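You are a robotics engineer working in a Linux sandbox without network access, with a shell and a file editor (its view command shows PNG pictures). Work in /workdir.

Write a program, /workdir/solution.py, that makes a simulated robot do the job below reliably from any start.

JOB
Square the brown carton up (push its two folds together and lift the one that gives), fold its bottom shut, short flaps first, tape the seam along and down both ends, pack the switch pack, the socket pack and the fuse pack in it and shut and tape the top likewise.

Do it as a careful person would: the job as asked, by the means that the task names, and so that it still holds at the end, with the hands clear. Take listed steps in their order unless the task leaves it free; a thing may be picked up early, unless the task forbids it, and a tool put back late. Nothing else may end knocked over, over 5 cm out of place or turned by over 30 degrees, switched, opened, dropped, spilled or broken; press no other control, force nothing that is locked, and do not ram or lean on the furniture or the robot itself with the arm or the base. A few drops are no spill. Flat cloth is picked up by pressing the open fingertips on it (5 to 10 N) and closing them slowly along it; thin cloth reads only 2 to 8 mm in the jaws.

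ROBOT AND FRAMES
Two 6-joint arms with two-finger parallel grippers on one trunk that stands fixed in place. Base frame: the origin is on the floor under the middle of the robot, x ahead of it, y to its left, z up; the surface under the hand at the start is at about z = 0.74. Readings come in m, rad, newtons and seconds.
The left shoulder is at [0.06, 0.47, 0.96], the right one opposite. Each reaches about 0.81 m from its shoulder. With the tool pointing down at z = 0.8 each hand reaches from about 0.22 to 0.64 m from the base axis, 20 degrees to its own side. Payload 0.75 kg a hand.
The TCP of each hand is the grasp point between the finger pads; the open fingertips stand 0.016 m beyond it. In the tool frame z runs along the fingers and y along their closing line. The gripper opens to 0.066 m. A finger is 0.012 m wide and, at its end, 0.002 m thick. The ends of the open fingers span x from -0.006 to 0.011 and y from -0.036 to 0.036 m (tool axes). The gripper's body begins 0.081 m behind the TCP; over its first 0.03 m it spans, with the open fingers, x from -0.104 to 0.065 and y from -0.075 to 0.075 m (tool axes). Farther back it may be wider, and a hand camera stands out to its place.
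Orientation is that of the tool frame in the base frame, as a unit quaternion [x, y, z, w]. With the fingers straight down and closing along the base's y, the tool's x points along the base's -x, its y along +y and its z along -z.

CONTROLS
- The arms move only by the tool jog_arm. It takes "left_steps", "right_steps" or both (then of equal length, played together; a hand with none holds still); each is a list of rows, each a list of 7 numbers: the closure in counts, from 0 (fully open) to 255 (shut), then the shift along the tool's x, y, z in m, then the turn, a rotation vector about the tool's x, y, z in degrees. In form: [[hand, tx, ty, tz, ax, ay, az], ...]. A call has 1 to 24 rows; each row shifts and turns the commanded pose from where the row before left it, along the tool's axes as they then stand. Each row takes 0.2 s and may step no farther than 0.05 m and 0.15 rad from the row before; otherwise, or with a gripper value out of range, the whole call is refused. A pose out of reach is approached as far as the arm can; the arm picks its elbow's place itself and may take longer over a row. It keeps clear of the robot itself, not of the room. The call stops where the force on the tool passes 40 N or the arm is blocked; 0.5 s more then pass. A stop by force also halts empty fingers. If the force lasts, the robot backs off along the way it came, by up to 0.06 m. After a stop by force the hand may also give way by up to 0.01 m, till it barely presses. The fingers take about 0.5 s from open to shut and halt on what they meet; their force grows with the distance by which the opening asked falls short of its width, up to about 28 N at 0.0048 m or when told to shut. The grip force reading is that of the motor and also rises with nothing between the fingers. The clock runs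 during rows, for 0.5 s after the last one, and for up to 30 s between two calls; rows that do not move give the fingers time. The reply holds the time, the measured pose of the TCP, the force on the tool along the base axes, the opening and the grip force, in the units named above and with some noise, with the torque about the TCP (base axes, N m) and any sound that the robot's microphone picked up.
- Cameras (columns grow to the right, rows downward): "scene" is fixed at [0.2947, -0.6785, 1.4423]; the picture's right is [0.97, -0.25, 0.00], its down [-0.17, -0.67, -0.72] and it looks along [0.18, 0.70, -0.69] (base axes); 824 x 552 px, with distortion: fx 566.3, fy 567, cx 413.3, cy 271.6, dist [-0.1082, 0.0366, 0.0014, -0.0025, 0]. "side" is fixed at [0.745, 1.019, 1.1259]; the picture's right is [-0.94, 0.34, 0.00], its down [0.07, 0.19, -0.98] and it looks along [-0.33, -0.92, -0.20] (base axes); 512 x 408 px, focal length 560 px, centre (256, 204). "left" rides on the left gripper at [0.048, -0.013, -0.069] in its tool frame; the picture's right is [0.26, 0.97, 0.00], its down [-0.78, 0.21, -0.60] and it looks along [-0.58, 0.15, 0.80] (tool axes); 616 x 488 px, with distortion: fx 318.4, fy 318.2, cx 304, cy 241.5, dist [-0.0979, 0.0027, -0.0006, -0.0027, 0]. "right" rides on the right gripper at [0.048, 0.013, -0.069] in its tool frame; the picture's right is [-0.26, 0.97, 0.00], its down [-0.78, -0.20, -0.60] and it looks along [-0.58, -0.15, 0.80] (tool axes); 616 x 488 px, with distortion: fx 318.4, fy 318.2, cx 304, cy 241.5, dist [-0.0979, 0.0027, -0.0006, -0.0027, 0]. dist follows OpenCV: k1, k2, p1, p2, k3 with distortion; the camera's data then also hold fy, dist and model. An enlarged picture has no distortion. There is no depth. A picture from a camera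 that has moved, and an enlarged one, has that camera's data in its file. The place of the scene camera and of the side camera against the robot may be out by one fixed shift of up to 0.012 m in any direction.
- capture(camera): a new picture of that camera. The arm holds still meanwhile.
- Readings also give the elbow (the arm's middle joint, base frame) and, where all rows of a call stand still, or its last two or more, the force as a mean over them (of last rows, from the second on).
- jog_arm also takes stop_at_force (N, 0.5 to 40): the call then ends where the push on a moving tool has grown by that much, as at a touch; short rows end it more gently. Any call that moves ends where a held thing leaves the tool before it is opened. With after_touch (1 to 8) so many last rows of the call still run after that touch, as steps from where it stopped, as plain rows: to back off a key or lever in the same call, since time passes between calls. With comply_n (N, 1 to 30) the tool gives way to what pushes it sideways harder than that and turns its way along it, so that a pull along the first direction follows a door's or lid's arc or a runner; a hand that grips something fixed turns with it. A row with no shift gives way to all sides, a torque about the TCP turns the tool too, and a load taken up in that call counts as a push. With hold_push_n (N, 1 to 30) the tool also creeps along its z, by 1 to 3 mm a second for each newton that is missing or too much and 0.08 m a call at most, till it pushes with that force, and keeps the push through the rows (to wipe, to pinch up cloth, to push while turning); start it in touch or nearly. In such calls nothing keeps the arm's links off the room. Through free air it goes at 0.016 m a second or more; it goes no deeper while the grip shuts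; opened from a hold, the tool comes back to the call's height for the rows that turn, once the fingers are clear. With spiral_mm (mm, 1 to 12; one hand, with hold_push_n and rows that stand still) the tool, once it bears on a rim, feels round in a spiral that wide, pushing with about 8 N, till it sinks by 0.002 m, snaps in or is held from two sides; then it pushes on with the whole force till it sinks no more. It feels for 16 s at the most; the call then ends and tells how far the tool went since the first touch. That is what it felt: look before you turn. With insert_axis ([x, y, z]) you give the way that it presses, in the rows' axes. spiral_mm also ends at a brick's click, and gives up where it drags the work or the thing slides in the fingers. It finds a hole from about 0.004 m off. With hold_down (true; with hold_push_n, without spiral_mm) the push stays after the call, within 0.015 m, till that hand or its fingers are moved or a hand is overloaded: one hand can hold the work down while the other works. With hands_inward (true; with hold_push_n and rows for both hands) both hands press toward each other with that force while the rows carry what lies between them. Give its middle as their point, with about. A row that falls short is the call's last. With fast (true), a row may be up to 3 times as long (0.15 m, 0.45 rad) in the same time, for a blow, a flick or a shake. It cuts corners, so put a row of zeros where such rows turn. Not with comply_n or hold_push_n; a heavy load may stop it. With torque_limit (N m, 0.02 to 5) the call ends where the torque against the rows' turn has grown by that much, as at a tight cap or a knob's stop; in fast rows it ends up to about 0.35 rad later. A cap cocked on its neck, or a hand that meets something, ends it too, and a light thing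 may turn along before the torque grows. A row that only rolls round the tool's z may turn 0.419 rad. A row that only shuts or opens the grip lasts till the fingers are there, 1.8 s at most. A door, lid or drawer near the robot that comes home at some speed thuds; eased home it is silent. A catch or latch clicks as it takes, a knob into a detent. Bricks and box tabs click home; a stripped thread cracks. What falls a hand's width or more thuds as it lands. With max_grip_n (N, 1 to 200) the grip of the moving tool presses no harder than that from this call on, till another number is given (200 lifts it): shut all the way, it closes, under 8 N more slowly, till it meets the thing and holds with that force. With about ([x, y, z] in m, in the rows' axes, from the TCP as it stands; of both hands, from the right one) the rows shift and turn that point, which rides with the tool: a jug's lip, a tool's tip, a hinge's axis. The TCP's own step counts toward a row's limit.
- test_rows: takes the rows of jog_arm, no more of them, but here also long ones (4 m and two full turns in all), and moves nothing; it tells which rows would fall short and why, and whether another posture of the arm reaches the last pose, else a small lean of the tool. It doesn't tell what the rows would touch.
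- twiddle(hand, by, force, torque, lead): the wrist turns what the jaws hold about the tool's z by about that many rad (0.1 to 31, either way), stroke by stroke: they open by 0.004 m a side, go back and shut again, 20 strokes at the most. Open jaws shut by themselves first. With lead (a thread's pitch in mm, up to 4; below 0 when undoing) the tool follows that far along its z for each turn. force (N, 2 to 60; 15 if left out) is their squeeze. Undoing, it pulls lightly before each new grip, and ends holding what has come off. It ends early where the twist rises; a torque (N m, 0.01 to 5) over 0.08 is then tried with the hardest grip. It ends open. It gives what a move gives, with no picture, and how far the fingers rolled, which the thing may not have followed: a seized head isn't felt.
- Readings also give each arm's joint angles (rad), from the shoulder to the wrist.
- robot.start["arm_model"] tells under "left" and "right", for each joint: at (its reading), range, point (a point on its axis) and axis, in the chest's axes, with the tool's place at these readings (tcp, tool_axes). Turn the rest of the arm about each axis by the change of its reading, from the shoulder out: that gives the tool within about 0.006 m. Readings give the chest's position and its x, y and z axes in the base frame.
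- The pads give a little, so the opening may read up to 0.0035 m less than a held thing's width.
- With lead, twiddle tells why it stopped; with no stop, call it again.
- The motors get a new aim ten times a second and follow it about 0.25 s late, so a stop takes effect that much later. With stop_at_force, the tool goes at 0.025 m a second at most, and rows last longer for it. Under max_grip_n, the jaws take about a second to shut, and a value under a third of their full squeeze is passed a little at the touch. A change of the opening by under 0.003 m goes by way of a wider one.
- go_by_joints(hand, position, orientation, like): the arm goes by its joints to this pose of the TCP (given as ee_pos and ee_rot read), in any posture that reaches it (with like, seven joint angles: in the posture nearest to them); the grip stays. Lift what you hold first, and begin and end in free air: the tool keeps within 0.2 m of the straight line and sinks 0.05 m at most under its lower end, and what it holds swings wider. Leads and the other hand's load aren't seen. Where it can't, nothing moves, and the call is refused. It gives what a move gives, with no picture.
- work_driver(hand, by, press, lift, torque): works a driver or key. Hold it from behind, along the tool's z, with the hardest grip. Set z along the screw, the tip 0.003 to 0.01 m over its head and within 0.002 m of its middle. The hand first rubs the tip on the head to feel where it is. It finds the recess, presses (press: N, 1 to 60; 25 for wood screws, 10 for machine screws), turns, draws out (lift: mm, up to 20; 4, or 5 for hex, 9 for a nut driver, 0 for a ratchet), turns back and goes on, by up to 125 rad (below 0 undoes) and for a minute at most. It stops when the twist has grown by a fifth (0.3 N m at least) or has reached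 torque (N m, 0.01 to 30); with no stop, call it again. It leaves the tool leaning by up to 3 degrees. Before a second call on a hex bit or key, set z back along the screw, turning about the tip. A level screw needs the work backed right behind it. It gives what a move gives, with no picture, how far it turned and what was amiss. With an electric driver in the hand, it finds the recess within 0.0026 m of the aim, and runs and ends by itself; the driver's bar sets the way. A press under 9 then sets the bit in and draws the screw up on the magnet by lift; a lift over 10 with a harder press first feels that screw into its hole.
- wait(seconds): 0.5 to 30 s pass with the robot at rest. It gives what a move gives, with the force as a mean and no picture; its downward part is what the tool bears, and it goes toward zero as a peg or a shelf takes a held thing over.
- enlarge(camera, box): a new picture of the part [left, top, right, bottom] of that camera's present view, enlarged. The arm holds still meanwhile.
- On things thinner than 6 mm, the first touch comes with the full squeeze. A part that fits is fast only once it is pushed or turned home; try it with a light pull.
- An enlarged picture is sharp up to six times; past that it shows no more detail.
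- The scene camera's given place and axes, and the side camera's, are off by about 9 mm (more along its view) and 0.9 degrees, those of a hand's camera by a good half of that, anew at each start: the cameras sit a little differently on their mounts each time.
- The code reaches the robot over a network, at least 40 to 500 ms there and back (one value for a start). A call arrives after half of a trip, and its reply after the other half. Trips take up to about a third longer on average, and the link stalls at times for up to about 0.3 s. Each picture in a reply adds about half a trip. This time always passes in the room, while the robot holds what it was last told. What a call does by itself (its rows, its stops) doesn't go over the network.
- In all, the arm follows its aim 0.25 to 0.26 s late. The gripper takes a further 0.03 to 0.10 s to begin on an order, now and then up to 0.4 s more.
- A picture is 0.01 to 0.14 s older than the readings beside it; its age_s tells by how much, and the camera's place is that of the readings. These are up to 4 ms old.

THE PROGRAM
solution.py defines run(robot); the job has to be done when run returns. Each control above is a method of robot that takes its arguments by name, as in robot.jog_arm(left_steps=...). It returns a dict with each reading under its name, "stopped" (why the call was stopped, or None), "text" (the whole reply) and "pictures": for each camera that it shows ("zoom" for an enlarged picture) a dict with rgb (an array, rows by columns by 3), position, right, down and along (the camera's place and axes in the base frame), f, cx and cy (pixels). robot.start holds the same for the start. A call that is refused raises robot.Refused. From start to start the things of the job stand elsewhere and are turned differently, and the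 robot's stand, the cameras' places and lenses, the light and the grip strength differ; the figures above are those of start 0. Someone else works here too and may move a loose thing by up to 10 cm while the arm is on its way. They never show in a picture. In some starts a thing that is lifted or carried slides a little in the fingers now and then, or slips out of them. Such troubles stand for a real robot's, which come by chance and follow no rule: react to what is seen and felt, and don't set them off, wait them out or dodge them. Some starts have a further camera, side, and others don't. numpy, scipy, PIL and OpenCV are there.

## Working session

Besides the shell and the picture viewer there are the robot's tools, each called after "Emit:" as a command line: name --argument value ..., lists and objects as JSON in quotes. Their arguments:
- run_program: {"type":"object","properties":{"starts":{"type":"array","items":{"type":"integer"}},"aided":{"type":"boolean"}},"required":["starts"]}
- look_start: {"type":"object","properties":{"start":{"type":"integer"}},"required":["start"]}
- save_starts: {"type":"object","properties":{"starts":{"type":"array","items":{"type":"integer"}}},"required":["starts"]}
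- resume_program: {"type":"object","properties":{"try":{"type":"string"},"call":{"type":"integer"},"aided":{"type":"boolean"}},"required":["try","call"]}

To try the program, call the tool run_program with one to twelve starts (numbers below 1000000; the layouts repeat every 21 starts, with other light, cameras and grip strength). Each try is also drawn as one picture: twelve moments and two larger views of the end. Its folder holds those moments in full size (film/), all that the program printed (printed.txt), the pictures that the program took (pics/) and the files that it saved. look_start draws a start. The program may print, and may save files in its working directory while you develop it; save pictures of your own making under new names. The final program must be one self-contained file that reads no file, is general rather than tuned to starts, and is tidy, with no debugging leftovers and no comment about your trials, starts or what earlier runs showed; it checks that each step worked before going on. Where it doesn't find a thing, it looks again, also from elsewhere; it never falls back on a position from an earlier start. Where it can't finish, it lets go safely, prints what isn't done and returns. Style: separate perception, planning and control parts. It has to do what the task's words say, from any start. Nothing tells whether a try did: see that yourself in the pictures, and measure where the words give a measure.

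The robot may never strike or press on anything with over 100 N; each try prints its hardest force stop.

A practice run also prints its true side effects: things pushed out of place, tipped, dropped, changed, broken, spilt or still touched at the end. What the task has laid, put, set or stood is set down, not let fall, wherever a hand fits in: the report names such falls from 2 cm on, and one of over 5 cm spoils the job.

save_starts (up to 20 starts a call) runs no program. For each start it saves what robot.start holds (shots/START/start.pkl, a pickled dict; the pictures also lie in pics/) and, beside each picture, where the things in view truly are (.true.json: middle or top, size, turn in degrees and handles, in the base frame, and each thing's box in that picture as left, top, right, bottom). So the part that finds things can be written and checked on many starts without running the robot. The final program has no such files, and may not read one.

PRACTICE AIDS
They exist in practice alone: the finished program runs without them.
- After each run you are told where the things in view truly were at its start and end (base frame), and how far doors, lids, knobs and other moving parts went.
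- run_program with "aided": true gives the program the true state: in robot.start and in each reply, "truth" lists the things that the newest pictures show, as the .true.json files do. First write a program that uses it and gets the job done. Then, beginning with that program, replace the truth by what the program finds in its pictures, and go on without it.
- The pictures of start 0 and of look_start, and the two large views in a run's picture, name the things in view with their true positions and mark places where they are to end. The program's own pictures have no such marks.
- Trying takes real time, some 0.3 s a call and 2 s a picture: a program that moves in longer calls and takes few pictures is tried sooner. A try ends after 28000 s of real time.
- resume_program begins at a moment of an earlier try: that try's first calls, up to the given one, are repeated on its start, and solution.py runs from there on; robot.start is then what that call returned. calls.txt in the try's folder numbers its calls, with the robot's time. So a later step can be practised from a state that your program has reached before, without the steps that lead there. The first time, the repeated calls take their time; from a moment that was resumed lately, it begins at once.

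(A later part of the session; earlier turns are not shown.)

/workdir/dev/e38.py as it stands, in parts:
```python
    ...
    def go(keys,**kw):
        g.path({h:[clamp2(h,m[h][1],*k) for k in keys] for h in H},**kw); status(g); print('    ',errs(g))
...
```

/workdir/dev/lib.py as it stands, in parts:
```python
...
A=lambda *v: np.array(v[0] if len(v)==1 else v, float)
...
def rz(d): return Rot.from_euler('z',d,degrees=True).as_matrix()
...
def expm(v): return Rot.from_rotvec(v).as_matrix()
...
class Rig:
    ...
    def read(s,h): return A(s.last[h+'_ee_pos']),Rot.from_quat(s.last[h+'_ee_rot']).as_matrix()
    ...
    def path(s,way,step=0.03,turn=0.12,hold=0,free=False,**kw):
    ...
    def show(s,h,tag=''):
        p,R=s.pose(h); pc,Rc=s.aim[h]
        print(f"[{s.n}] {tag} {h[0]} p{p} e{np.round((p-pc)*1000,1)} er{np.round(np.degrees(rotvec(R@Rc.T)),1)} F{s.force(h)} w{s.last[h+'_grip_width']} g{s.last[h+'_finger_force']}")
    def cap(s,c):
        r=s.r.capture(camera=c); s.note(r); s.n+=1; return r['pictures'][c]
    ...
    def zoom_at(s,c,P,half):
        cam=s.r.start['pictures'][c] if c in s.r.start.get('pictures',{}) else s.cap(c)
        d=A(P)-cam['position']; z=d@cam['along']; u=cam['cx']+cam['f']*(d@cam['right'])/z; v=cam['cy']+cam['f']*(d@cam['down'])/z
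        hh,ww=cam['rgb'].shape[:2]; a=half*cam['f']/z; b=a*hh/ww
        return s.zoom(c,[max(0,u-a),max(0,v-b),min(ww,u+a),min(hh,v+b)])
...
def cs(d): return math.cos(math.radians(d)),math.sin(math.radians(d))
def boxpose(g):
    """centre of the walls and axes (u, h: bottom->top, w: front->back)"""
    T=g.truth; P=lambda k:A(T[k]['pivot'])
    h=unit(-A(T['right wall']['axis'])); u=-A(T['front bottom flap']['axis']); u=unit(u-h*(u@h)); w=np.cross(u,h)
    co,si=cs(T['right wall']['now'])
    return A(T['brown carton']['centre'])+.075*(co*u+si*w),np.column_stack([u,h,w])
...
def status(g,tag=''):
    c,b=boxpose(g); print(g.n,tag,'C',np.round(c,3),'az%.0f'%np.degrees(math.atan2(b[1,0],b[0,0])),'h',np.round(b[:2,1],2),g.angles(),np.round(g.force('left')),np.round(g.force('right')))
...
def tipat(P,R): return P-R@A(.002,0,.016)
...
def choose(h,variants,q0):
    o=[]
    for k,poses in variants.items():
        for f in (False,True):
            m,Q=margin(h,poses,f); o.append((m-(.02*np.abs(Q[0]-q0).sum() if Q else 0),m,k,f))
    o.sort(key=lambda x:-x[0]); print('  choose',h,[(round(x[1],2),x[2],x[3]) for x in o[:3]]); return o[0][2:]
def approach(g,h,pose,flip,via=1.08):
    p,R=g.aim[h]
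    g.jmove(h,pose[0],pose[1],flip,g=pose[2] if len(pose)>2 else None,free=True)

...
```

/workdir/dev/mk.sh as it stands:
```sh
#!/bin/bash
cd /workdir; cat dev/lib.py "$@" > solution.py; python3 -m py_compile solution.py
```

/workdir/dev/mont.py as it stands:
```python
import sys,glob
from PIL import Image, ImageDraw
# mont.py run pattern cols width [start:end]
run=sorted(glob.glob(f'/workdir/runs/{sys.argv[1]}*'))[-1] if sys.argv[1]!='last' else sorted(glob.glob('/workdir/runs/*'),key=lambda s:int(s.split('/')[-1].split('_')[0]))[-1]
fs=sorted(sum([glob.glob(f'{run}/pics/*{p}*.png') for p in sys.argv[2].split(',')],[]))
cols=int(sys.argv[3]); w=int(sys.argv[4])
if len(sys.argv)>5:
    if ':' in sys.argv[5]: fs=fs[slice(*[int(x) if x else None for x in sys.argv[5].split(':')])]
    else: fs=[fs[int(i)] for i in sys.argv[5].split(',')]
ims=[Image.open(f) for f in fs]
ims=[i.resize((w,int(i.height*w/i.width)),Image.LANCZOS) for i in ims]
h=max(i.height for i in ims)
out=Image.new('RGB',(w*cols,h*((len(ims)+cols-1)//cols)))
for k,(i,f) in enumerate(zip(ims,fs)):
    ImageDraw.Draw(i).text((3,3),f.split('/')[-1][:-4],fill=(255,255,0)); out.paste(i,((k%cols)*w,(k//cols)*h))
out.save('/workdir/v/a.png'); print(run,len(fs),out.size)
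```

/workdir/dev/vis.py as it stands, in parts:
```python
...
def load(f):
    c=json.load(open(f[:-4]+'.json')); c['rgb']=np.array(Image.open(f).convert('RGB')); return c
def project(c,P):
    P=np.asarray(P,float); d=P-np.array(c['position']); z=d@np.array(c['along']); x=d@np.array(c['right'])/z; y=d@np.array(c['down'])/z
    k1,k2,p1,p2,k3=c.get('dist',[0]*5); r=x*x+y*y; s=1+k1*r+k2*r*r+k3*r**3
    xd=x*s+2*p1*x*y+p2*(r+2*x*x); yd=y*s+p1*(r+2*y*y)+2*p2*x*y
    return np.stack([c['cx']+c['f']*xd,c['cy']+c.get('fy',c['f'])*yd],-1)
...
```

View /workdir/v/a.png

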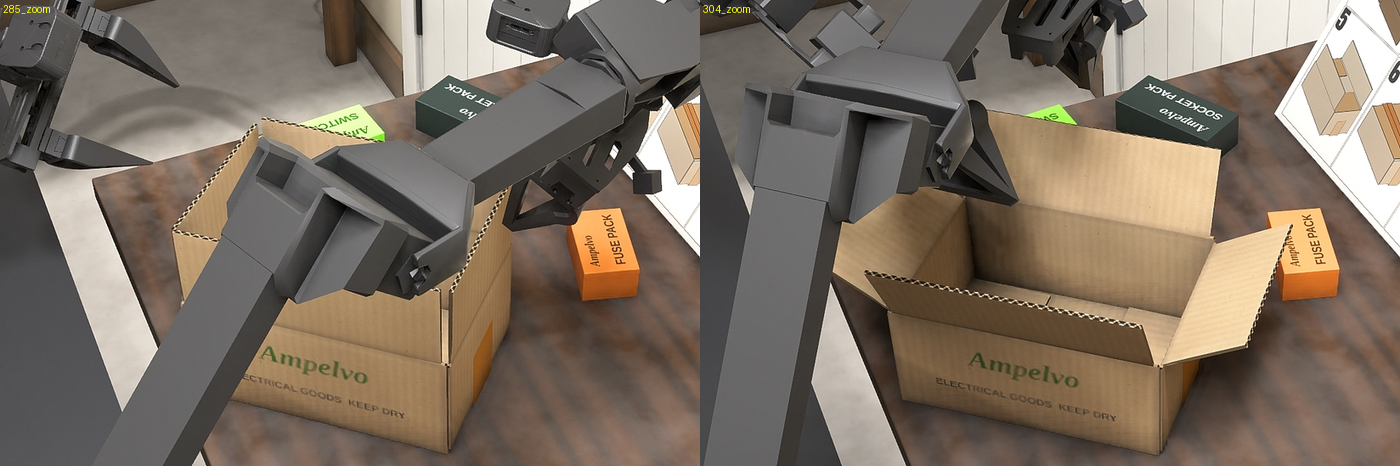

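```bash
cd /workdir
tail -1 runs/055_start19/calls.txt
cat > dev/e39.py <<'E'
def pk(g,n): t=g.truth[n]; return f"{n[:3]} {t['centre']} y{t['yaw']} t{t['tilt']}"
def pack(g,name,w0,roll,phi=30):
    h='left'; t=g.truth[name]; c=A(t['centre']); a=rz(t['yaw'])@A(1,0,0); ht=t['size'][2]
    C,B=boxpose(g); u=B[:,0]; w=np.cross(Z,u); co,si=cs(phi)
    def hand(c,e,M=np.eye(3),dz=0,gr=0):
        z=-Z*co-e*si; x=e*co-Z*si; R=M@np.column_stack([x,np.cross(z,x),z])
        return tipat(c+M@(-e*.012+(ht/2-.016)*Z)+dz*Z,R),R,gr
    s,f=choose(h,{s:[hand(c,s*a,dz=.1),hand(c,s*a)] for s in(1,-1)},g.q[h])
    approach(g,h,hand(c,s*a,dz=.1),f); g.go(h,*hand(c,s*a,dz=.04),free=True); g.go(h,*hand(c,s*a),step=.012); g.show(h)
    g.go(h,g=255,max_grip_n=200); g.show(h); g.go(h,*hand(c,s*a,dz=.2,gr=255),hold=3); g.show(h,'lift'); print(pk(g,name))
    T=A(C[0],C[1],.747+ht/2+.006)+.015*u+w0*w; M=expm(u*math.radians(roll))
    s,f=choose(h,{1:[hand(T,-u,M,.17),hand(T,-u,M)]},g.q[h])
    approach(g,h,hand(T,-u,M,.17,255),f); print(pk(g,name)); g.go(h,*hand(T,-u,M,.05,255),step=.02); status(g); g.go(h,*hand(T,-u,M,0,255),step=.008); status(g); g.show(h); print(pk(g,name))
    g.zoom_at('scene',C+.05*Z,.22)
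    g.go(h,g=0); print(pk(g,name)); g.go(h,*hand(T,-u,M,.17),step=.02); status(g); print(pk(g,name))
def run(robot):
    g=Rig(robot); g.cap('scene'); status(g); g.go('right',A(.4,-.38,1.05),free=True)
    pack(g,'switch pack',.034,10); pack(g,'socket pack',-.034,-10); g.zoom_at('scene',A(.39,-.1,.8),.22)
E
dev/mk.sh dev/e39.py
```

```text
249 523.2 s enlarge
```

Emit:
resume_program --try "055_start19" --call 249 --aided true

```text
start 19: the program crashed; ended at 545 s after 10 calls; force stops 1, the hardest at 40 N; side effects: pk carton is still touched; pk carton left top is still touched; pk carton left is still touched; pk carton front top is still touched; picture: runs/056_start19/film.png
truly, at the start (base frame, m): brown carton middle [0.363, -0.089, 0.742], turned -87.0 degrees; switch pack middle [0.452, 0.159, 0.757], turned -175.0 degrees; brown carton inside top [0.318, -0.091, 0.818], turned -87.0 degrees; socket pack middle [0.61, 0.132, 0.759], turned 118.0 degrees; fuse pack middle [0.63, -0.096, 0.757], turned 72.0 degrees; brown carton back wall middle [0.371, -0.238, 0.751], turned to 178.0 degrees (shut 90.0, open 0.0); brown carton right wall middle [0.373, -0.274, 0.744], turned to 2.0 degrees (shut 90.0, open 0.0); brown carton back bottom flap middle [0.282, -0.243, 0.751], turned to 0.0 degrees (shut 90.0, open 0.0); brown carton back top flap middle [0.46, -0.234, 0.751], turned to 0.0 degrees (shut 90.0, open 0.0); brown carton right bottom flap middle [0.288, -0.278, 0.744], turned to -0.0 degrees (shut 90.0, open 0.0); brown carton right top flap middle [0.458, -0.269, 0.744], turned to -0.0 degrees (shut 90.0, open 0.0); brown carton left wall middle [0.361, -0.054, 0.748], turned to 2.0 degrees (shut 90.0, open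 0.0); brown carton front bottom flap middle [0.274, -0.094, 0.742], turned to 0.0 degrees (shut 90.0, open 0.0); brown carton front top flap middle [0.452, -0.084, 0.742], turned to 0.0 degrees (shut 90.0, open 0.0); brown carton left bottom flap middle [0.276, -0.058, 0.748], turned to 0.0 degrees (shut 90.0, open 0.0); brown carton left top flap middle [0.446, -0.049, 0.748], turned to 0.0 degrees (shut 90.0, open 0.0)
truly, at the end (base frame, m): brown carton middle [0.535, 0.097, 0.993], turned -39.0 degrees; switch pack middle [0.453, 0.183, 0.757], turned -173.0 degrees; brown carton inside top [0.503, 0.036, 0.937], turned -39.0 degrees; socket pack middle [0.61, 0.132, 0.759], turned 118.0 degrees; fuse pack middle [0.63, -0.096, 0.757], turned 72.0 degrees; brown carton left wall middle [0.404, 0.106, 0.953], turned to 91.6 degrees (shut 90.0, open 0.0); brown carton left top flap middle [0.378, 0.123, 0.966], turned to -134.7 degrees (shut 90.0, open 0.0); brown carton left bottom flap middle [0.446, 0.082, 0.917], turned to 89.7 degrees (shut 90.0, open 0.0); brown carton front bottom flap middle [0.528, 0.067, 0.938], turned to 90.0 degrees (shut 90.0, open 0.0); brown carton front top flap middle [0.522, 0.112, 1.076], turned to -30.2 degrees (shut 90.0, open 0.0); brown carton back bottom flap middle [0.479, 0.008, 0.923], turned to 90.0 degrees (shut 90.0, open 0.0); brown carton back wall middle [0.442, -0.022, 0.965], turned to 88.3 degrees (shut 90.0, open 0.0); brown carton right bottom flap middle [0.559, -0.007, 0.951], turned to 89.7 degrees (shut 90.0, open 0.0); brown carton back top flap middle [0.407, -0.037, 1.042], turned to -29.7 degrees (shut 90.0, open 0.0); brown carton right wall middle [0.573, -0.031, 1.004], turned to 91.6 degrees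 (shut 90.0, open 0.0); brown carton right top flap middle [0.577, -0.051, 1.076], turned to -56.3 degrees (shut 90.0, open 0.0)
truly, parts that move: brown carton back wall turns from 90 (shut) to 0 (open) degrees: 178 at the start, 88.3 to 178 on the way, 88.3 at the end; brown carton right wall turns from 90 (shut) to 0 (open) degrees: 2 at the start, 2 to 91.6 on the way, 91.6 at the end; brown carton back bottom flap turns from 90 (shut) to 0 (open) degrees: 0 at the start, 0 to 90.2 on the way, 90 at the end; brown carton back top flap turns from 90 (shut) to 0 (open) degrees: 0 at the start, -55.9 to 0 on the way, -29.7 at the end; brown carton right bottom flap turns from 90 (shut) to 0 (open) degrees: -0 at the start, -0 to 89.9 on the way, 89.7 at the end; brown carton right top flap turns from 90 (shut) to 0 (open) degrees: -0 at the start, -99.6 to -0 on the way, -56.3 at the end; brown carton left wall turns from 90 (shut) to 0 (open) degrees: 2 at the start, 2 to 91.6 on the way, 91.6 at the end; brown carton front bottom flap turns from 90 (shut) to 0 (open) degrees: 0 at the start, 0 to 90.2 on the way, 90 at the end
1  C [ 0.409 -0.089  0.792] az-40 h [-0. -0.] bbf=90 btf=-30 fbf=90 ftf=-20 lbf=90 ltf=-60 rbf=90 rtf=-58 rw=92 [ 1. -3. -4.] [ 2.  2. -3.]
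  settle right [-2.  2.  5.] [ 1. -0. -0.]
  choose left [(0.4, 1, False), (0.4, 1, True), (np.float64(0.16), -1, False)]
  settle left [ 2. -3.  8.] [-0. -0.  1.]
[8]  l p[0.4645 0.1559 0.7916] e[ 6.8 -3.6 18.7] er[-0.4 -1.7 -0.5] F[-8.8  5.4 23. ] w0.0658 g1.7
[9]  l p[0.4669 0.1493 0.7923] e[  9.1 -10.2  19.4] er[-1.8 -2.3 -0.9] F[-3.4  2.2 17.6] w0.0356 g31.3
[10] lift l p[0.4594 0.1612 0.9717] e[ 1.7  1.7 -1.2] er[ 0.3 -0.   0.4] F[ 0.5 -0.1 -5.1] w0.0225 g31.4
swi [0.453, 0.183, 0.757] y-173.0 t0
  choose left [(-9, 1, False), (-9, 1, True)]
Traceback (most recent call last):
  File "solution.py", line 268, in run
    pack(g,'switch pack',.034,10); pack(g,'socket pack',-.034,-10); g.zoom_at('scene',A(.39,-.1,.8),.22)
    ~~~~^^^^^^^^^^^^^^^^^^^^^^^^^
  File "solution.py", line 263, in pack
    approach(g,h,hand(T,-u,M,.17,255),f); print(pk(g,name)); g.go(h,*hand(T,-u,M,.05,255),step=.02); status(g); g.go(h,*hand(T,-u,M,0,255),step=.008); status(g); g.show(h); print(pk(g,name))
    ~~~~~~~~^^^^^^^^^^^^^^^^^^^^^^^^^^^^
  File "solution.py", line 243, in approach
    g.jmove(h,pose[0],pose[1],flip,g=pose[2] if len(pose)>2 else None,free=True)
    ~~~~~~~^^^^^^^^^^^^^^^^^^^^^^^^^^^^^^^^^^^^^^^^^^^^^^^^^^^^^^^^^^^^^^^^^^^^^
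  File "solution.py", line 120, in jmove
    if not inlim(q1): print('  LIMIT',h,np.round(np.degrees(q1)))
           ~~~~~^^^^
  File "solution.py", line 23, in inlim
    def inlim(q,m=.02): return bool(((q>LIM[:,0]+m)&(q<LIM[:,1]-m)).all())
                                      ^^^^^^^^^^^^
TypeError: '<' not supported between instances of 'float' and 'NoneType'
```

```bash
cd /workdir; head -c 1500 runs/056_start19/printed.txt; python3 dev/mont.py last zoom 3 600
```

```text
1  C [ 0.409 -0.089  0.792] az-40 h [-0. -0.] bbf=90 btf=-30 fbf=90 ftf=-20 lbf=90 ltf=-60 rbf=90 rtf=-58 rw=92 [ 1. -3. -4.] [ 2.  2. -3.]
  settle right [-2.  2.  5.] [ 1. -0. -0.]
  choose left [(0.4, 1, False), (0.4, 1, True), (np.float64(0.16), -1, False)]
  settle left [ 2. -3.  8.] [-0. -0.  1.]
[8]  l p[0.4645 0.1559 0.7916] e[ 6.8 -3.6 18.7] er[-0.4 -1.7 -0.5] F[-8.8  5.4 23. ] w0.0658 g1.7
[9]  l p[0.4669 0.1493 0.7923] e[  9.1 -10.2  19.4] er[-1.8 -2.3 -0.9] F[-3.4  2.2 17.6] w0.0356 g31.3
[10] lift l p[0.4594 0.1612 0.9717] e[ 1.7  1.7 -1.2] er[ 0.3 -0.   0.4] F[ 0.5 -0.1 -5.1] w0.0225 g31.4
swi [0.453, 0.183, 0.757] y-173.0 t0
  choose left [(-9, 1, False), (-9, 1, True)]
Traceback (most recent call last):
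  File "solution.py", line 268, in run
    pack(g,'switch pack',.034,10); pack(g,'socket pack',-.034,-10); g.zoom_at('scene',A(.39,-.1,.8),.22)
    ~~~~^^^^^^^^^^^^^^^^^^^^^^^^^
  File "solution.py", line 263, in pack
    approach(g,h,hand(T,-u,M,.17,255),f); print(pk(g,name)); g.go(h,*hand(T,-u,M,.05,255),step=.02); status(g); g.go(h,*hand(T,-u,M,0,255),step=.008); status(g); g.show(h); print(pk(g,name))
    ~~~~~~~~^^^^^^^^^^^^^^^^^^^^^^^^^^^^
  File "solution.py", line 243, in approach
    g.jmove(h,pose[0],pose[1],flip,g=pose[2] if len(pose)>2 /workdir/runs/056_start19 1 (1800, 399)
```

View /workdir/v/a.png

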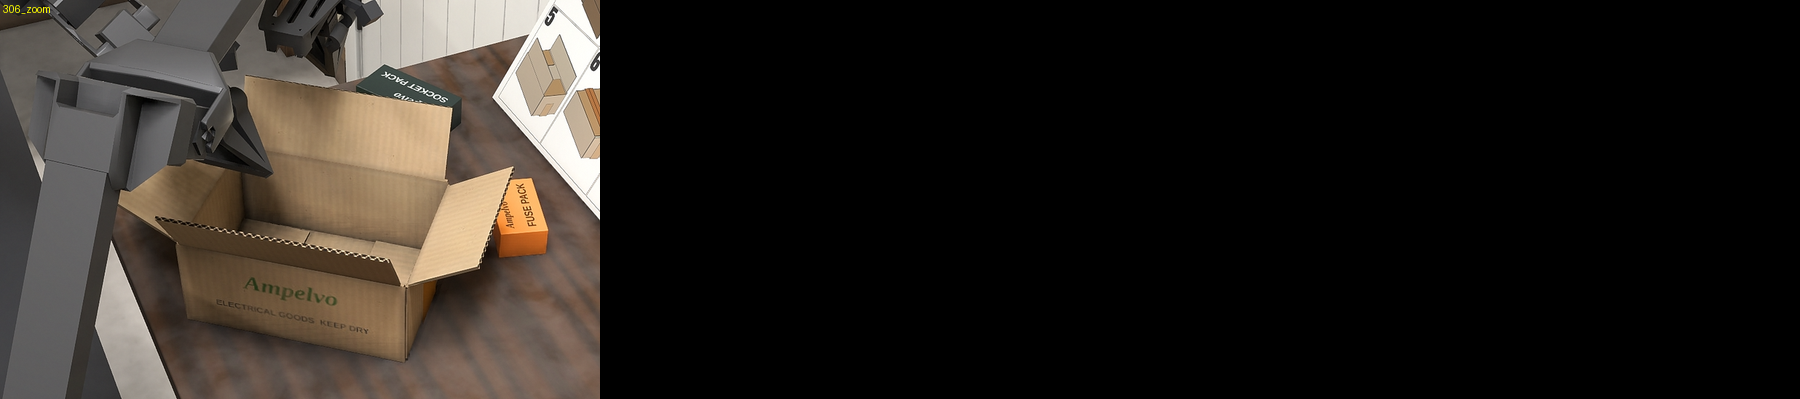

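```bash
cd /workdir; python3 - <<'E'
from PIL import Image, ImageDraw
W,Hh=400,268
out=Image.new('RGB',(W*5,Hh*4))
for s in range(20):
    i=Image.open(f'shots/{s}/pics/000_scene.png').convert('RGB').resize((W,Hh),Image.LANCZOS); ImageDraw.Draw(i).text((3,3),str(s),fill=(255,255,0)); out.paste(i,((s%5)*W,(s//5)*Hh))
out.save('v/a.png')
E
```

```text
(no output)
```

View /workdir/v/a.png

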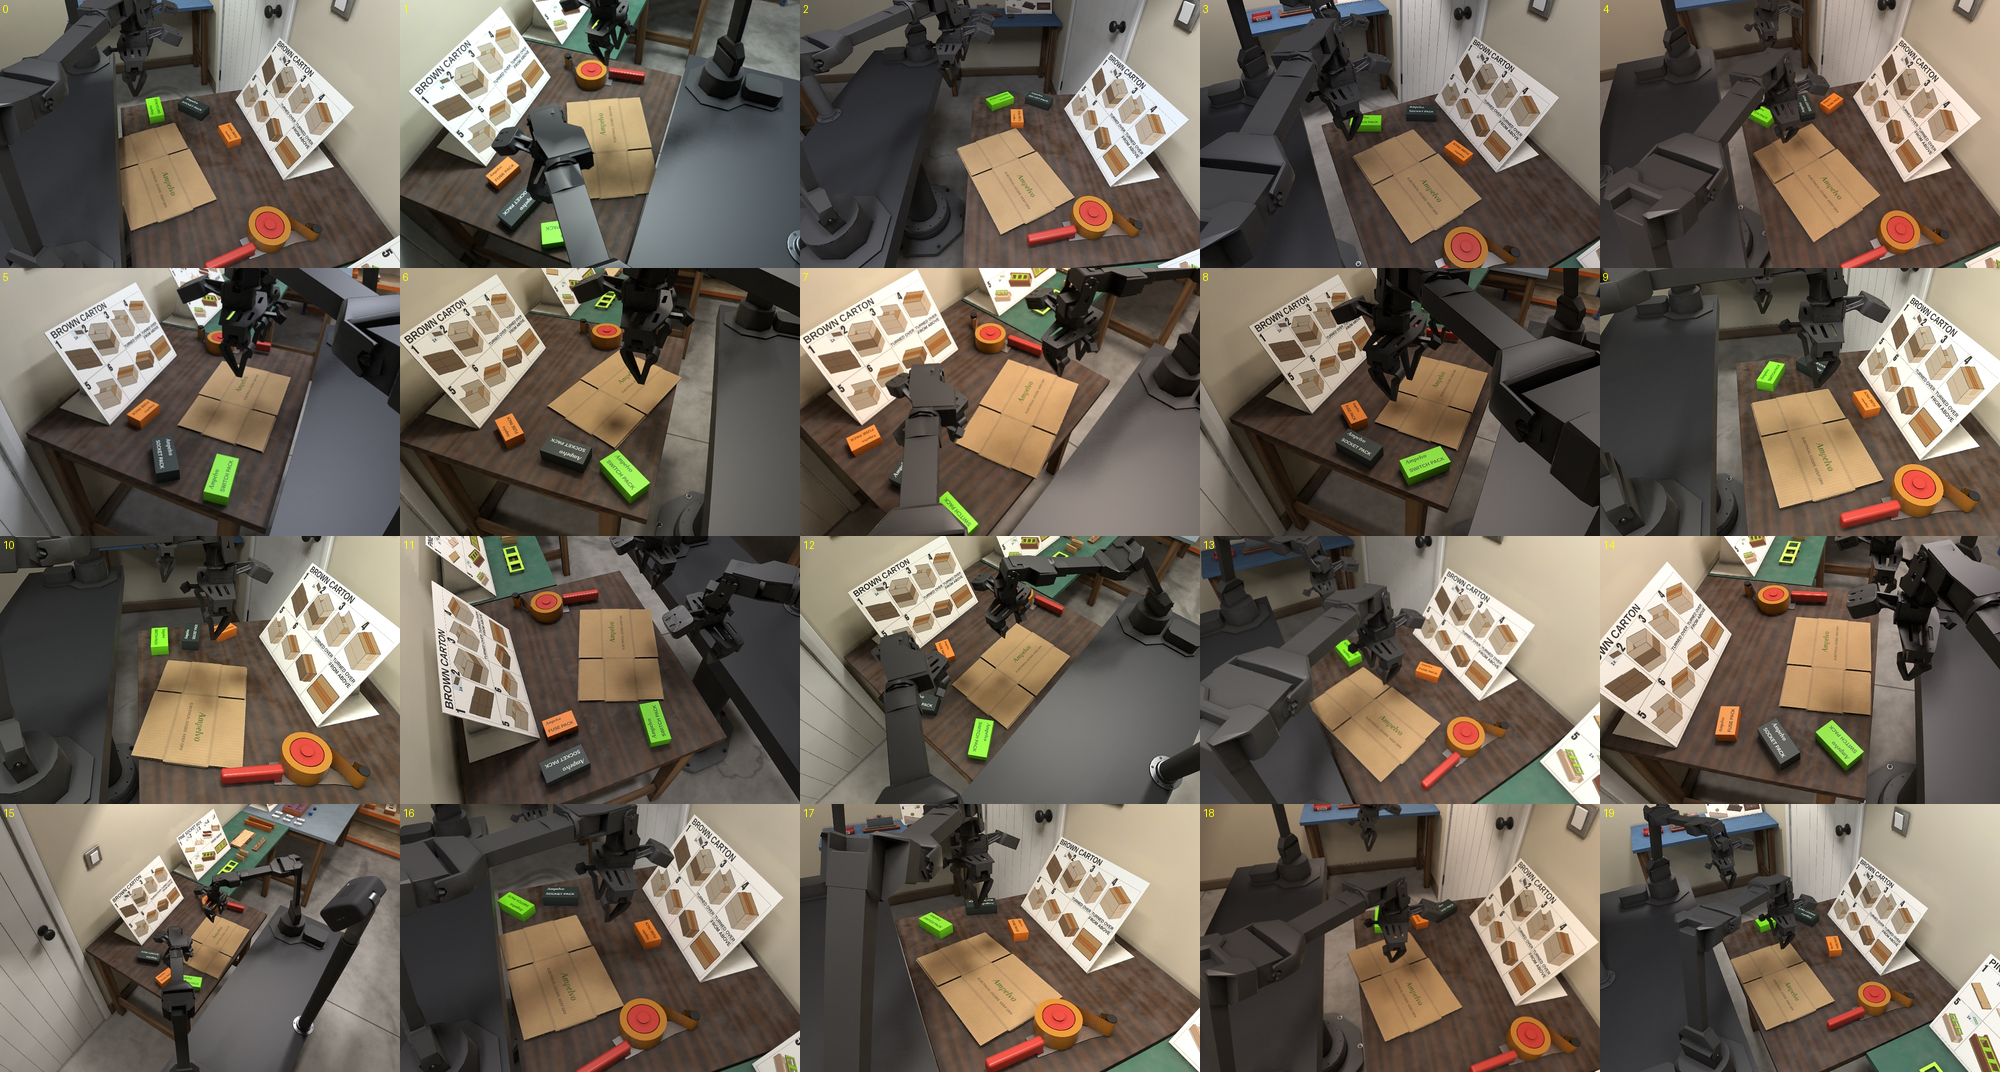

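```bash
mkdir -p /workdir/src; cd /workdir
cat > src/p1_geometry.py <<'E'
"""Square up a flat carton, fold and tape its bottom, pack three packs, fold and tape its top.

Parts: geometry, models of the robot and the things, control, planning, perception, the job.
Lengths are in metres; angles in degrees, except joint angles, which are in radians.
"""
import itertools
import math
from dataclasses import dataclass, field, replace

import cv2
import numpy as np
from scipy import ndimage
from scipy.optimize import least_squares
from scipy.spatial.transform import Rotation


class Failure(Exception):
    """A step could not be done."""


# ======================================================================================
# Geometry
# ======================================================================================

X, Y, Z = np.eye(3)


def vec(*values):
    return np.array(values, float)


def unit(v):
    v = np.asarray(v, float)
    return v / np.linalg.norm(v, axis=-1, keepdims=True)


def cos(degrees):
    return np.cos(np.radians(degrees))


def sin(degrees):
    return np.sin(np.radians(degrees))


def wrap(degrees, period=360):
    return (degrees + period / 2) % period - period / 2


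def heading(degrees):
    return vec(cos(degrees), sin(degrees), 0)


def from_rotvec(v):
    return Rotation.from_rotvec(v).as_matrix()


def to_rotvec(matrix):
    return Rotation.from_matrix(matrix).as_rotvec()


def turn(axis, degrees):
    return from_rotvec(np.asarray(axis, float) * math.radians(degrees))


def axis_turns(axis, radians):
    """Rotation matrices about the coordinate axis of that index, one for each angle."""
    radians = np.asarray(radians, float)
    i, j = (axis + 1) % 3, (axis + 2) % 3
    out = np.zeros(radians.shape + (3, 3))
    out[..., axis, axis] = 1
    out[..., i, i] = out[..., j, j] = np.cos(radians)
    out[..., j, i] = np.sin(radians)
    out[..., i, j] = -np.sin(radians)
    return out


def frame(z, y):
    """Axes with this z, and with y as near to the given direction as it can be."""
    z = unit(z)
    y = unit(y - z * (y @ z))
    return np.column_stack([np.cross(y, z), y, z])


def pointing(*slants):
    """The downward direction, slanted by so many degrees toward each given direction."""
    return unit(-Z + sum(direction * math.tan(math.radians(angle)) for direction, angle in slants))


def interpolate(poses, step=0.02, angle=0.1):
    """Positions and rotations along straight moves through the poses, the first one included."""
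    points, rotations = [poses[0][0][None]], [poses[0][1][None]]
    for (p0, r0), (p1, r1) in zip(poses, poses[1:]):
        twist = to_rotvec(r0.T @ r1)
        count = max(1, math.ceil(max(np.linalg.norm(p1 - p0) / step, np.linalg.norm(twist) / angle) - 1e-6))
        share = np.arange(1, count + 1)[:, None] / count
        points.append(p0 + (p1 - p0) * share)
        rotations.append(r0 @ from_rotvec(twist * share))
    return np.concatenate(points), np.concatenate(rotations)


@dataclass
class Box:
    name: str
    centre: np.ndarray
    axes: np.ndarray
    half: np.ndarray

    def corners(self):
        signs = np.array(list(itertools.product((-1, 1), repeat=3)))
        return self.centre + (signs * self.half) @ self.axes.T

    def distance(self, points):
        """Signed distance of points from the box's surface."""
        over = np.abs((points - self.centre) @ self.axes) - self.half
        return np.linalg.norm(np.maximum(over, 0), axis=-1) + np.minimum(over.max(-1), 0)

    def placed(self, origin, axes):
        return Box(self.name, origin + axes @ self.centre, axes @ self.axes, self.half)

    def grown(self, margin):
        return replace(self, half=self.half + margin)


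def block(name, low, high):
    low, high = vec(*low), vec(*high)
    return Box(name, (low + high) / 2, np.eye(3), np.abs(high - low) / 2)


# ======================================================================================
# Model of the robot
# ======================================================================================

HANDS = ("left", "right")
OPEN = 0.066
TIP = vec(0.002, 0, 0.016)                       # middle of the fingertips, from the TCP
UPPER_ARM, FOREARM, HAND = math.hypot(0.3, 0.06), 0.3, 0.2
ELBOW_BEND = math.atan2(0.06, 0.3)
JOINT_RANGE = np.array([[-3.054, 3.054], [-1.815, 1.2217], [0.035, 3.107],
                        [-3.054, 3.054], [-1.8326, 2.199], [-3.054, 3.054]])
PLATFORM = block("platform", (-0.4, -0.75, 0.6), (0.172, 0.75, 0.832))

# Spheres (x, y, z, radius) in the tool's frame; a finger's y counts from its pad.
FINGER_SPHERES = np.array([[0.002, 0.002, 0.010, 0.007], [0.002, 0.003, -0.003, 0.009],
                           [0.000, 0.005, -0.020, 0.013], [0.000, 0.006, -0.040, 0.018],
                           [0.000, 0.008, -0.064, 0.022]])
BODY_SPHERES = np.array([[0, -0.052, -0.098, 0.022], [0, 0.052, -0.098, 0.022],
                         [0, -0.018, -0.102, 0.027], [0, 0.018, -0.102, 0.027],
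                         [0, 0, -0.135, 0.038], [0, 0, -0.17, 0.036], [0, 0, -0.205, 0.04],
                         [-0.045, 0, -0.135, 0.024], [-0.08, 0, -0.135, 0.031],
                         [0.053, 0.014, -0.082, 0.016], [0.036, 0.01, -0.105, 0.014]])
FINGERS = 2 * len(FINGER_SPHERES)                # the first spheres of an arm are its fingers


class Arm:
    """Kinematics of one arm. Joint angles are as read; the offsets make them true."""

    def __init__(self, hand):
        self.hand = hand
        self.mirror = -1 if hand == "left" else 1
        self.shoulder = vec(0.06, -0.47 * self.mirror, 0.96)
        self.offsets = np.zeros(6)
        self.camera = None                       # (position, axes) in the tool's frame
        self.load = (0.0, np.zeros(3))           # mass held, and its centre in the tool's frame
        self.held = np.zeros((0, 4))             # spheres of what is held, in the tool's frame

    def chain(self, q):
        """Elbow, wrist and the frames after joints 1, 3, 4 and 6."""
        base = axis_turns(2, self.mirror * q[..., 0])
        elbow = self.shoulder + UPPER_ARM * (base @ axis_turns(1, q[..., 1] + ELBOW_BEND))[..., 2]
        fore = base @ axis_turns(1, q[..., 1] + q[..., 2])
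        rolled = fore @ axis_turns(2, self.mirror * q[..., 3])
        tool = rolled @ axis_turns(1, q[..., 4]) @ axis_turns(2, self.mirror * q[..., 5])
        return elbow, elbow + FOREARM * fore[..., 2], base, fore, rolled, tool

    def read_pose(self, q):
        """The TCP's pose as the robot reckons it."""
        _, wrist, *_, tool = self.chain(q)
        return wrist + HAND * tool[..., 2], tool

    def pose(self, q):
        """The true pose of the fingertips."""
        point, tool = self.read_pose(q + self.offsets)
        return point + tool @ TIP, tool

    def read_joints(self, point, tool, flipped):
        """Inverse of read_pose; NaN where the pose is out of reach."""
        reach = point - HAND * tool[..., 2] - self.shoulder
        azimuth = np.arctan2(reach[..., 1], reach[..., 0])
        cosine = ((reach ** 2).sum(-1) - UPPER_ARM ** 2 - FOREARM ** 2) / (2 * UPPER_ARM * FOREARM)
        bend = np.arccos(np.where(np.abs(cosine) < 1, cosine, np.nan))
        lift = (np.arctan2(np.hypot(reach[..., 0], reach[..., 1]), reach[..., 2])
                - np.arctan2(FOREARM * np.sin(bend), UPPER_ARM + FOREARM * cosine))
        rest = np.swapaxes(axis_turns(2, azimuth) @ axis_turns(1, lift + bend), -1, -2) @ tool
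        sign = np.where(flipped, -1, 1)
        return np.stack([self.mirror * azimuth, lift - ELBOW_BEND, bend + ELBOW_BEND,
                         self.mirror * np.arctan2(sign * rest[..., 1, 2], sign * rest[..., 0, 2]),
                         sign * np.arccos(np.clip(rest[..., 2, 2], -1, 1)),
                         self.mirror * np.arctan2(sign * rest[..., 2, 1], -sign * rest[..., 2, 0])], -1)

    def joints(self, point, tool, flipped):
        """Inverse of pose."""
        return wrap(self.read_joints(point - tool @ TIP, tool, flipped) - self.offsets, 2 * math.pi)

    def gravity(self, q):
        """Torque that gravity puts on each joint."""
        elbow, wrist, base, fore, rolled, tool = self.chain(q)
        axes = [self.mirror * Z, base[:, 1], base[:, 1], self.mirror * fore[:, 2], rolled[:, 1],
                self.mirror * tool[:, 2]]
        pivots = [self.shoulder, self.shoulder, elbow, wrist, wrist, wrist]
        masses = [(1, 0.8, self.shoulder + 0.68 * (elbow - self.shoulder)),
                  (2, 0.32, elbow + 0.35 * (wrist - elbow)), (3, 0.41, elbow + 0.85 * (wrist - elbow)),
                  (4, 0.12, wrist + 0.04 * tool[:, 2]), (5, 0.6, wrist + tool @ vec(-0.01, 0, 0.1)),
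                  (5, self.load[0], wrist + tool @ (HAND * Z + self.load[1]))]
        moments = [sum(mass * (centre - pivot) for link, mass, centre in masses if link >= j)
                   for j, pivot in enumerate(pivots)]
        return 9.81 * np.cross(Z, np.array(moments)).__mul__(np.array(axes)).sum(1)

    def spheres(self, q, opening=OPEN):
        """Centres and radii of spheres that cover fingers, hand, forearm, upper arm and load."""
        elbow, wrist, *_, tool = self.chain(q + self.offsets)
        finger = FINGER_SPHERES + vec(0, opening / 2, 0, 0)
        local = np.vstack([finger, finger * vec(1, -1, 1, 1), BODY_SPHERES * vec(1, self.mirror, 1, 1), self.held])
        hand = (wrist + HAND * tool[..., 2])[..., None, :] + local[:, :3] @ np.swapaxes(tool, -1, -2)
        share = np.linspace(0, 0.84, 6)[:, None]
        fore = elbow[..., None, :] + (wrist - elbow)[..., None, :] * share
        upper = elbow[..., None, :] + (self.shoulder - elbow)[..., None, :] * share[1:5]
        radii = np.r_[local[:, 3], 0.05, 0.04, 0.045, 0.06, 0.045, 0.035, [0.045] * 4]
        return np.concatenate([hand, fore, upper], -2), radii

    def within_reach(self, point, tool, reach=0.578):
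        """The tool, leant about its fingertips toward the shoulder as far as reach demands."""
        home = self.shoulder - point
        for _ in range(90):
            if np.linalg.norm(home + (HAND + TIP[2]) * tool[:, 2]) <= reach:
                break
            tool = turn(unit(np.cross(-tool[:, 2], home)), 0.6) @ tool
        return tool


def joint_margin(q):
    """How far each posture is from joint limits and from the wrist's and elbow's dead points."""
    margin = np.minimum(q - JOINT_RANGE[:, 0], JOINT_RANGE[:, 1] - q).min(-1)
    margin = np.minimum(margin, np.minimum(np.abs(q[..., 4]) - 0.1, q[..., 2] - 0.5))
    return np.nan_to_num(margin, nan=-1.0)
E
sed -i 's/return 9.81 \* np.cross(Z, np.array(moments)).__mul__(np.array(axes)).sum(1)/return 9.81 * (np.cross(Z, np.array(moments)) * np.array(axes)).sum(1)/' src/p1_geometry.py
cat > dev/t4.py <<'E'
import sys,glob,pickle
old={}; exec(open('/workdir/dev/lib.py').read(),old)
exec(open('/workdir/src/p1_geometry.py').read())
sys.path.insert(0,'/workdir/dev'); from vis import load,project
for h in HANDS:
    a=Arm(h); a.offsets=old['OFFS'][h]; q=vec(.5,.3,1.4,.6,-.9,1.); print(a.gravity(q)-old['gravity'](h,q), a.joints(*a.pose(q),True)-q, a.read_pose(q)[0]-old['fk'](h,q)[0])
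st=pickle.load(open('/workdir/shots/19/start.pkl','rb')); print(st['pictures'].keys(), {k:v for k,v in st['pictures']['left'].items() if k!='rgb'})
ims=[]
for cam in ('side','scene'):
    c=st['pictures'][cam]; k=3; im=cv2.resize(c['rgb'],None,fx=k,fy=k,interpolation=cv2.INTER_CUBIC); im=(255*(im/255)**.55).astype('u1')
    for h in HANDS:
        a=Arm(h); a.offsets=old['OFFS'][h]; q=np.delete(np.array(st[h+'_joint angles']),2); P,r=a.spheres(q); uv=project(c,P); z=(P-np.array(c['position']))@np.array(c['along'])
        for p,rr,zz in zip(uv,r,z): cv2.circle(im,(int(p[0]*k+1),int(p[1]*k+1)),int(rr/zz*c['f']*k),(255,255,0) if h=='left' else (0,255,255),1)
    ims.append(im[:800,:1500])
cv2.imwrite('/workdir/v/a.png',np.vstack(ims)[...,::-1])
import json
print({round(t['foot_top_z'][0],3) for f in glob.glob('/workdir/shots/*/pics/*.true.json') for t in json.load(open(f))['things'] if 'pack' in t['name']})
E
python3 dev/t4.py
```

```text
[ 0.  0. -0.  0.  0.  0.] [ 0. -0.  0. -0. -0.  0.] [0. 0. 0.]
[ 0.  0. -0.  0.  0.  0.] [ 0. -0.  0.  0. -0.  0.] [0. 0. 0.]
dict_keys(['scene', 'right', 'left', 'side']) {'position': array([0.2312, 0.0699, 1.1242]), 'right': array([-0.2523,  0.9675,  0.0205]), 'down': array([0.7825, 0.1915, 0.5925]), 'along': array([ 0.5693,  0.1655, -0.8054]), 'f': 318.4, 'cx': 304.0, 'cy': 241.5, 'fy': 318.2, 'dist': array([-0.0979,  0.0027, -0.0006, -0.0027,  0.    ]), 'model': 'radial', 'age_s': 0.05}
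{0.74}
```

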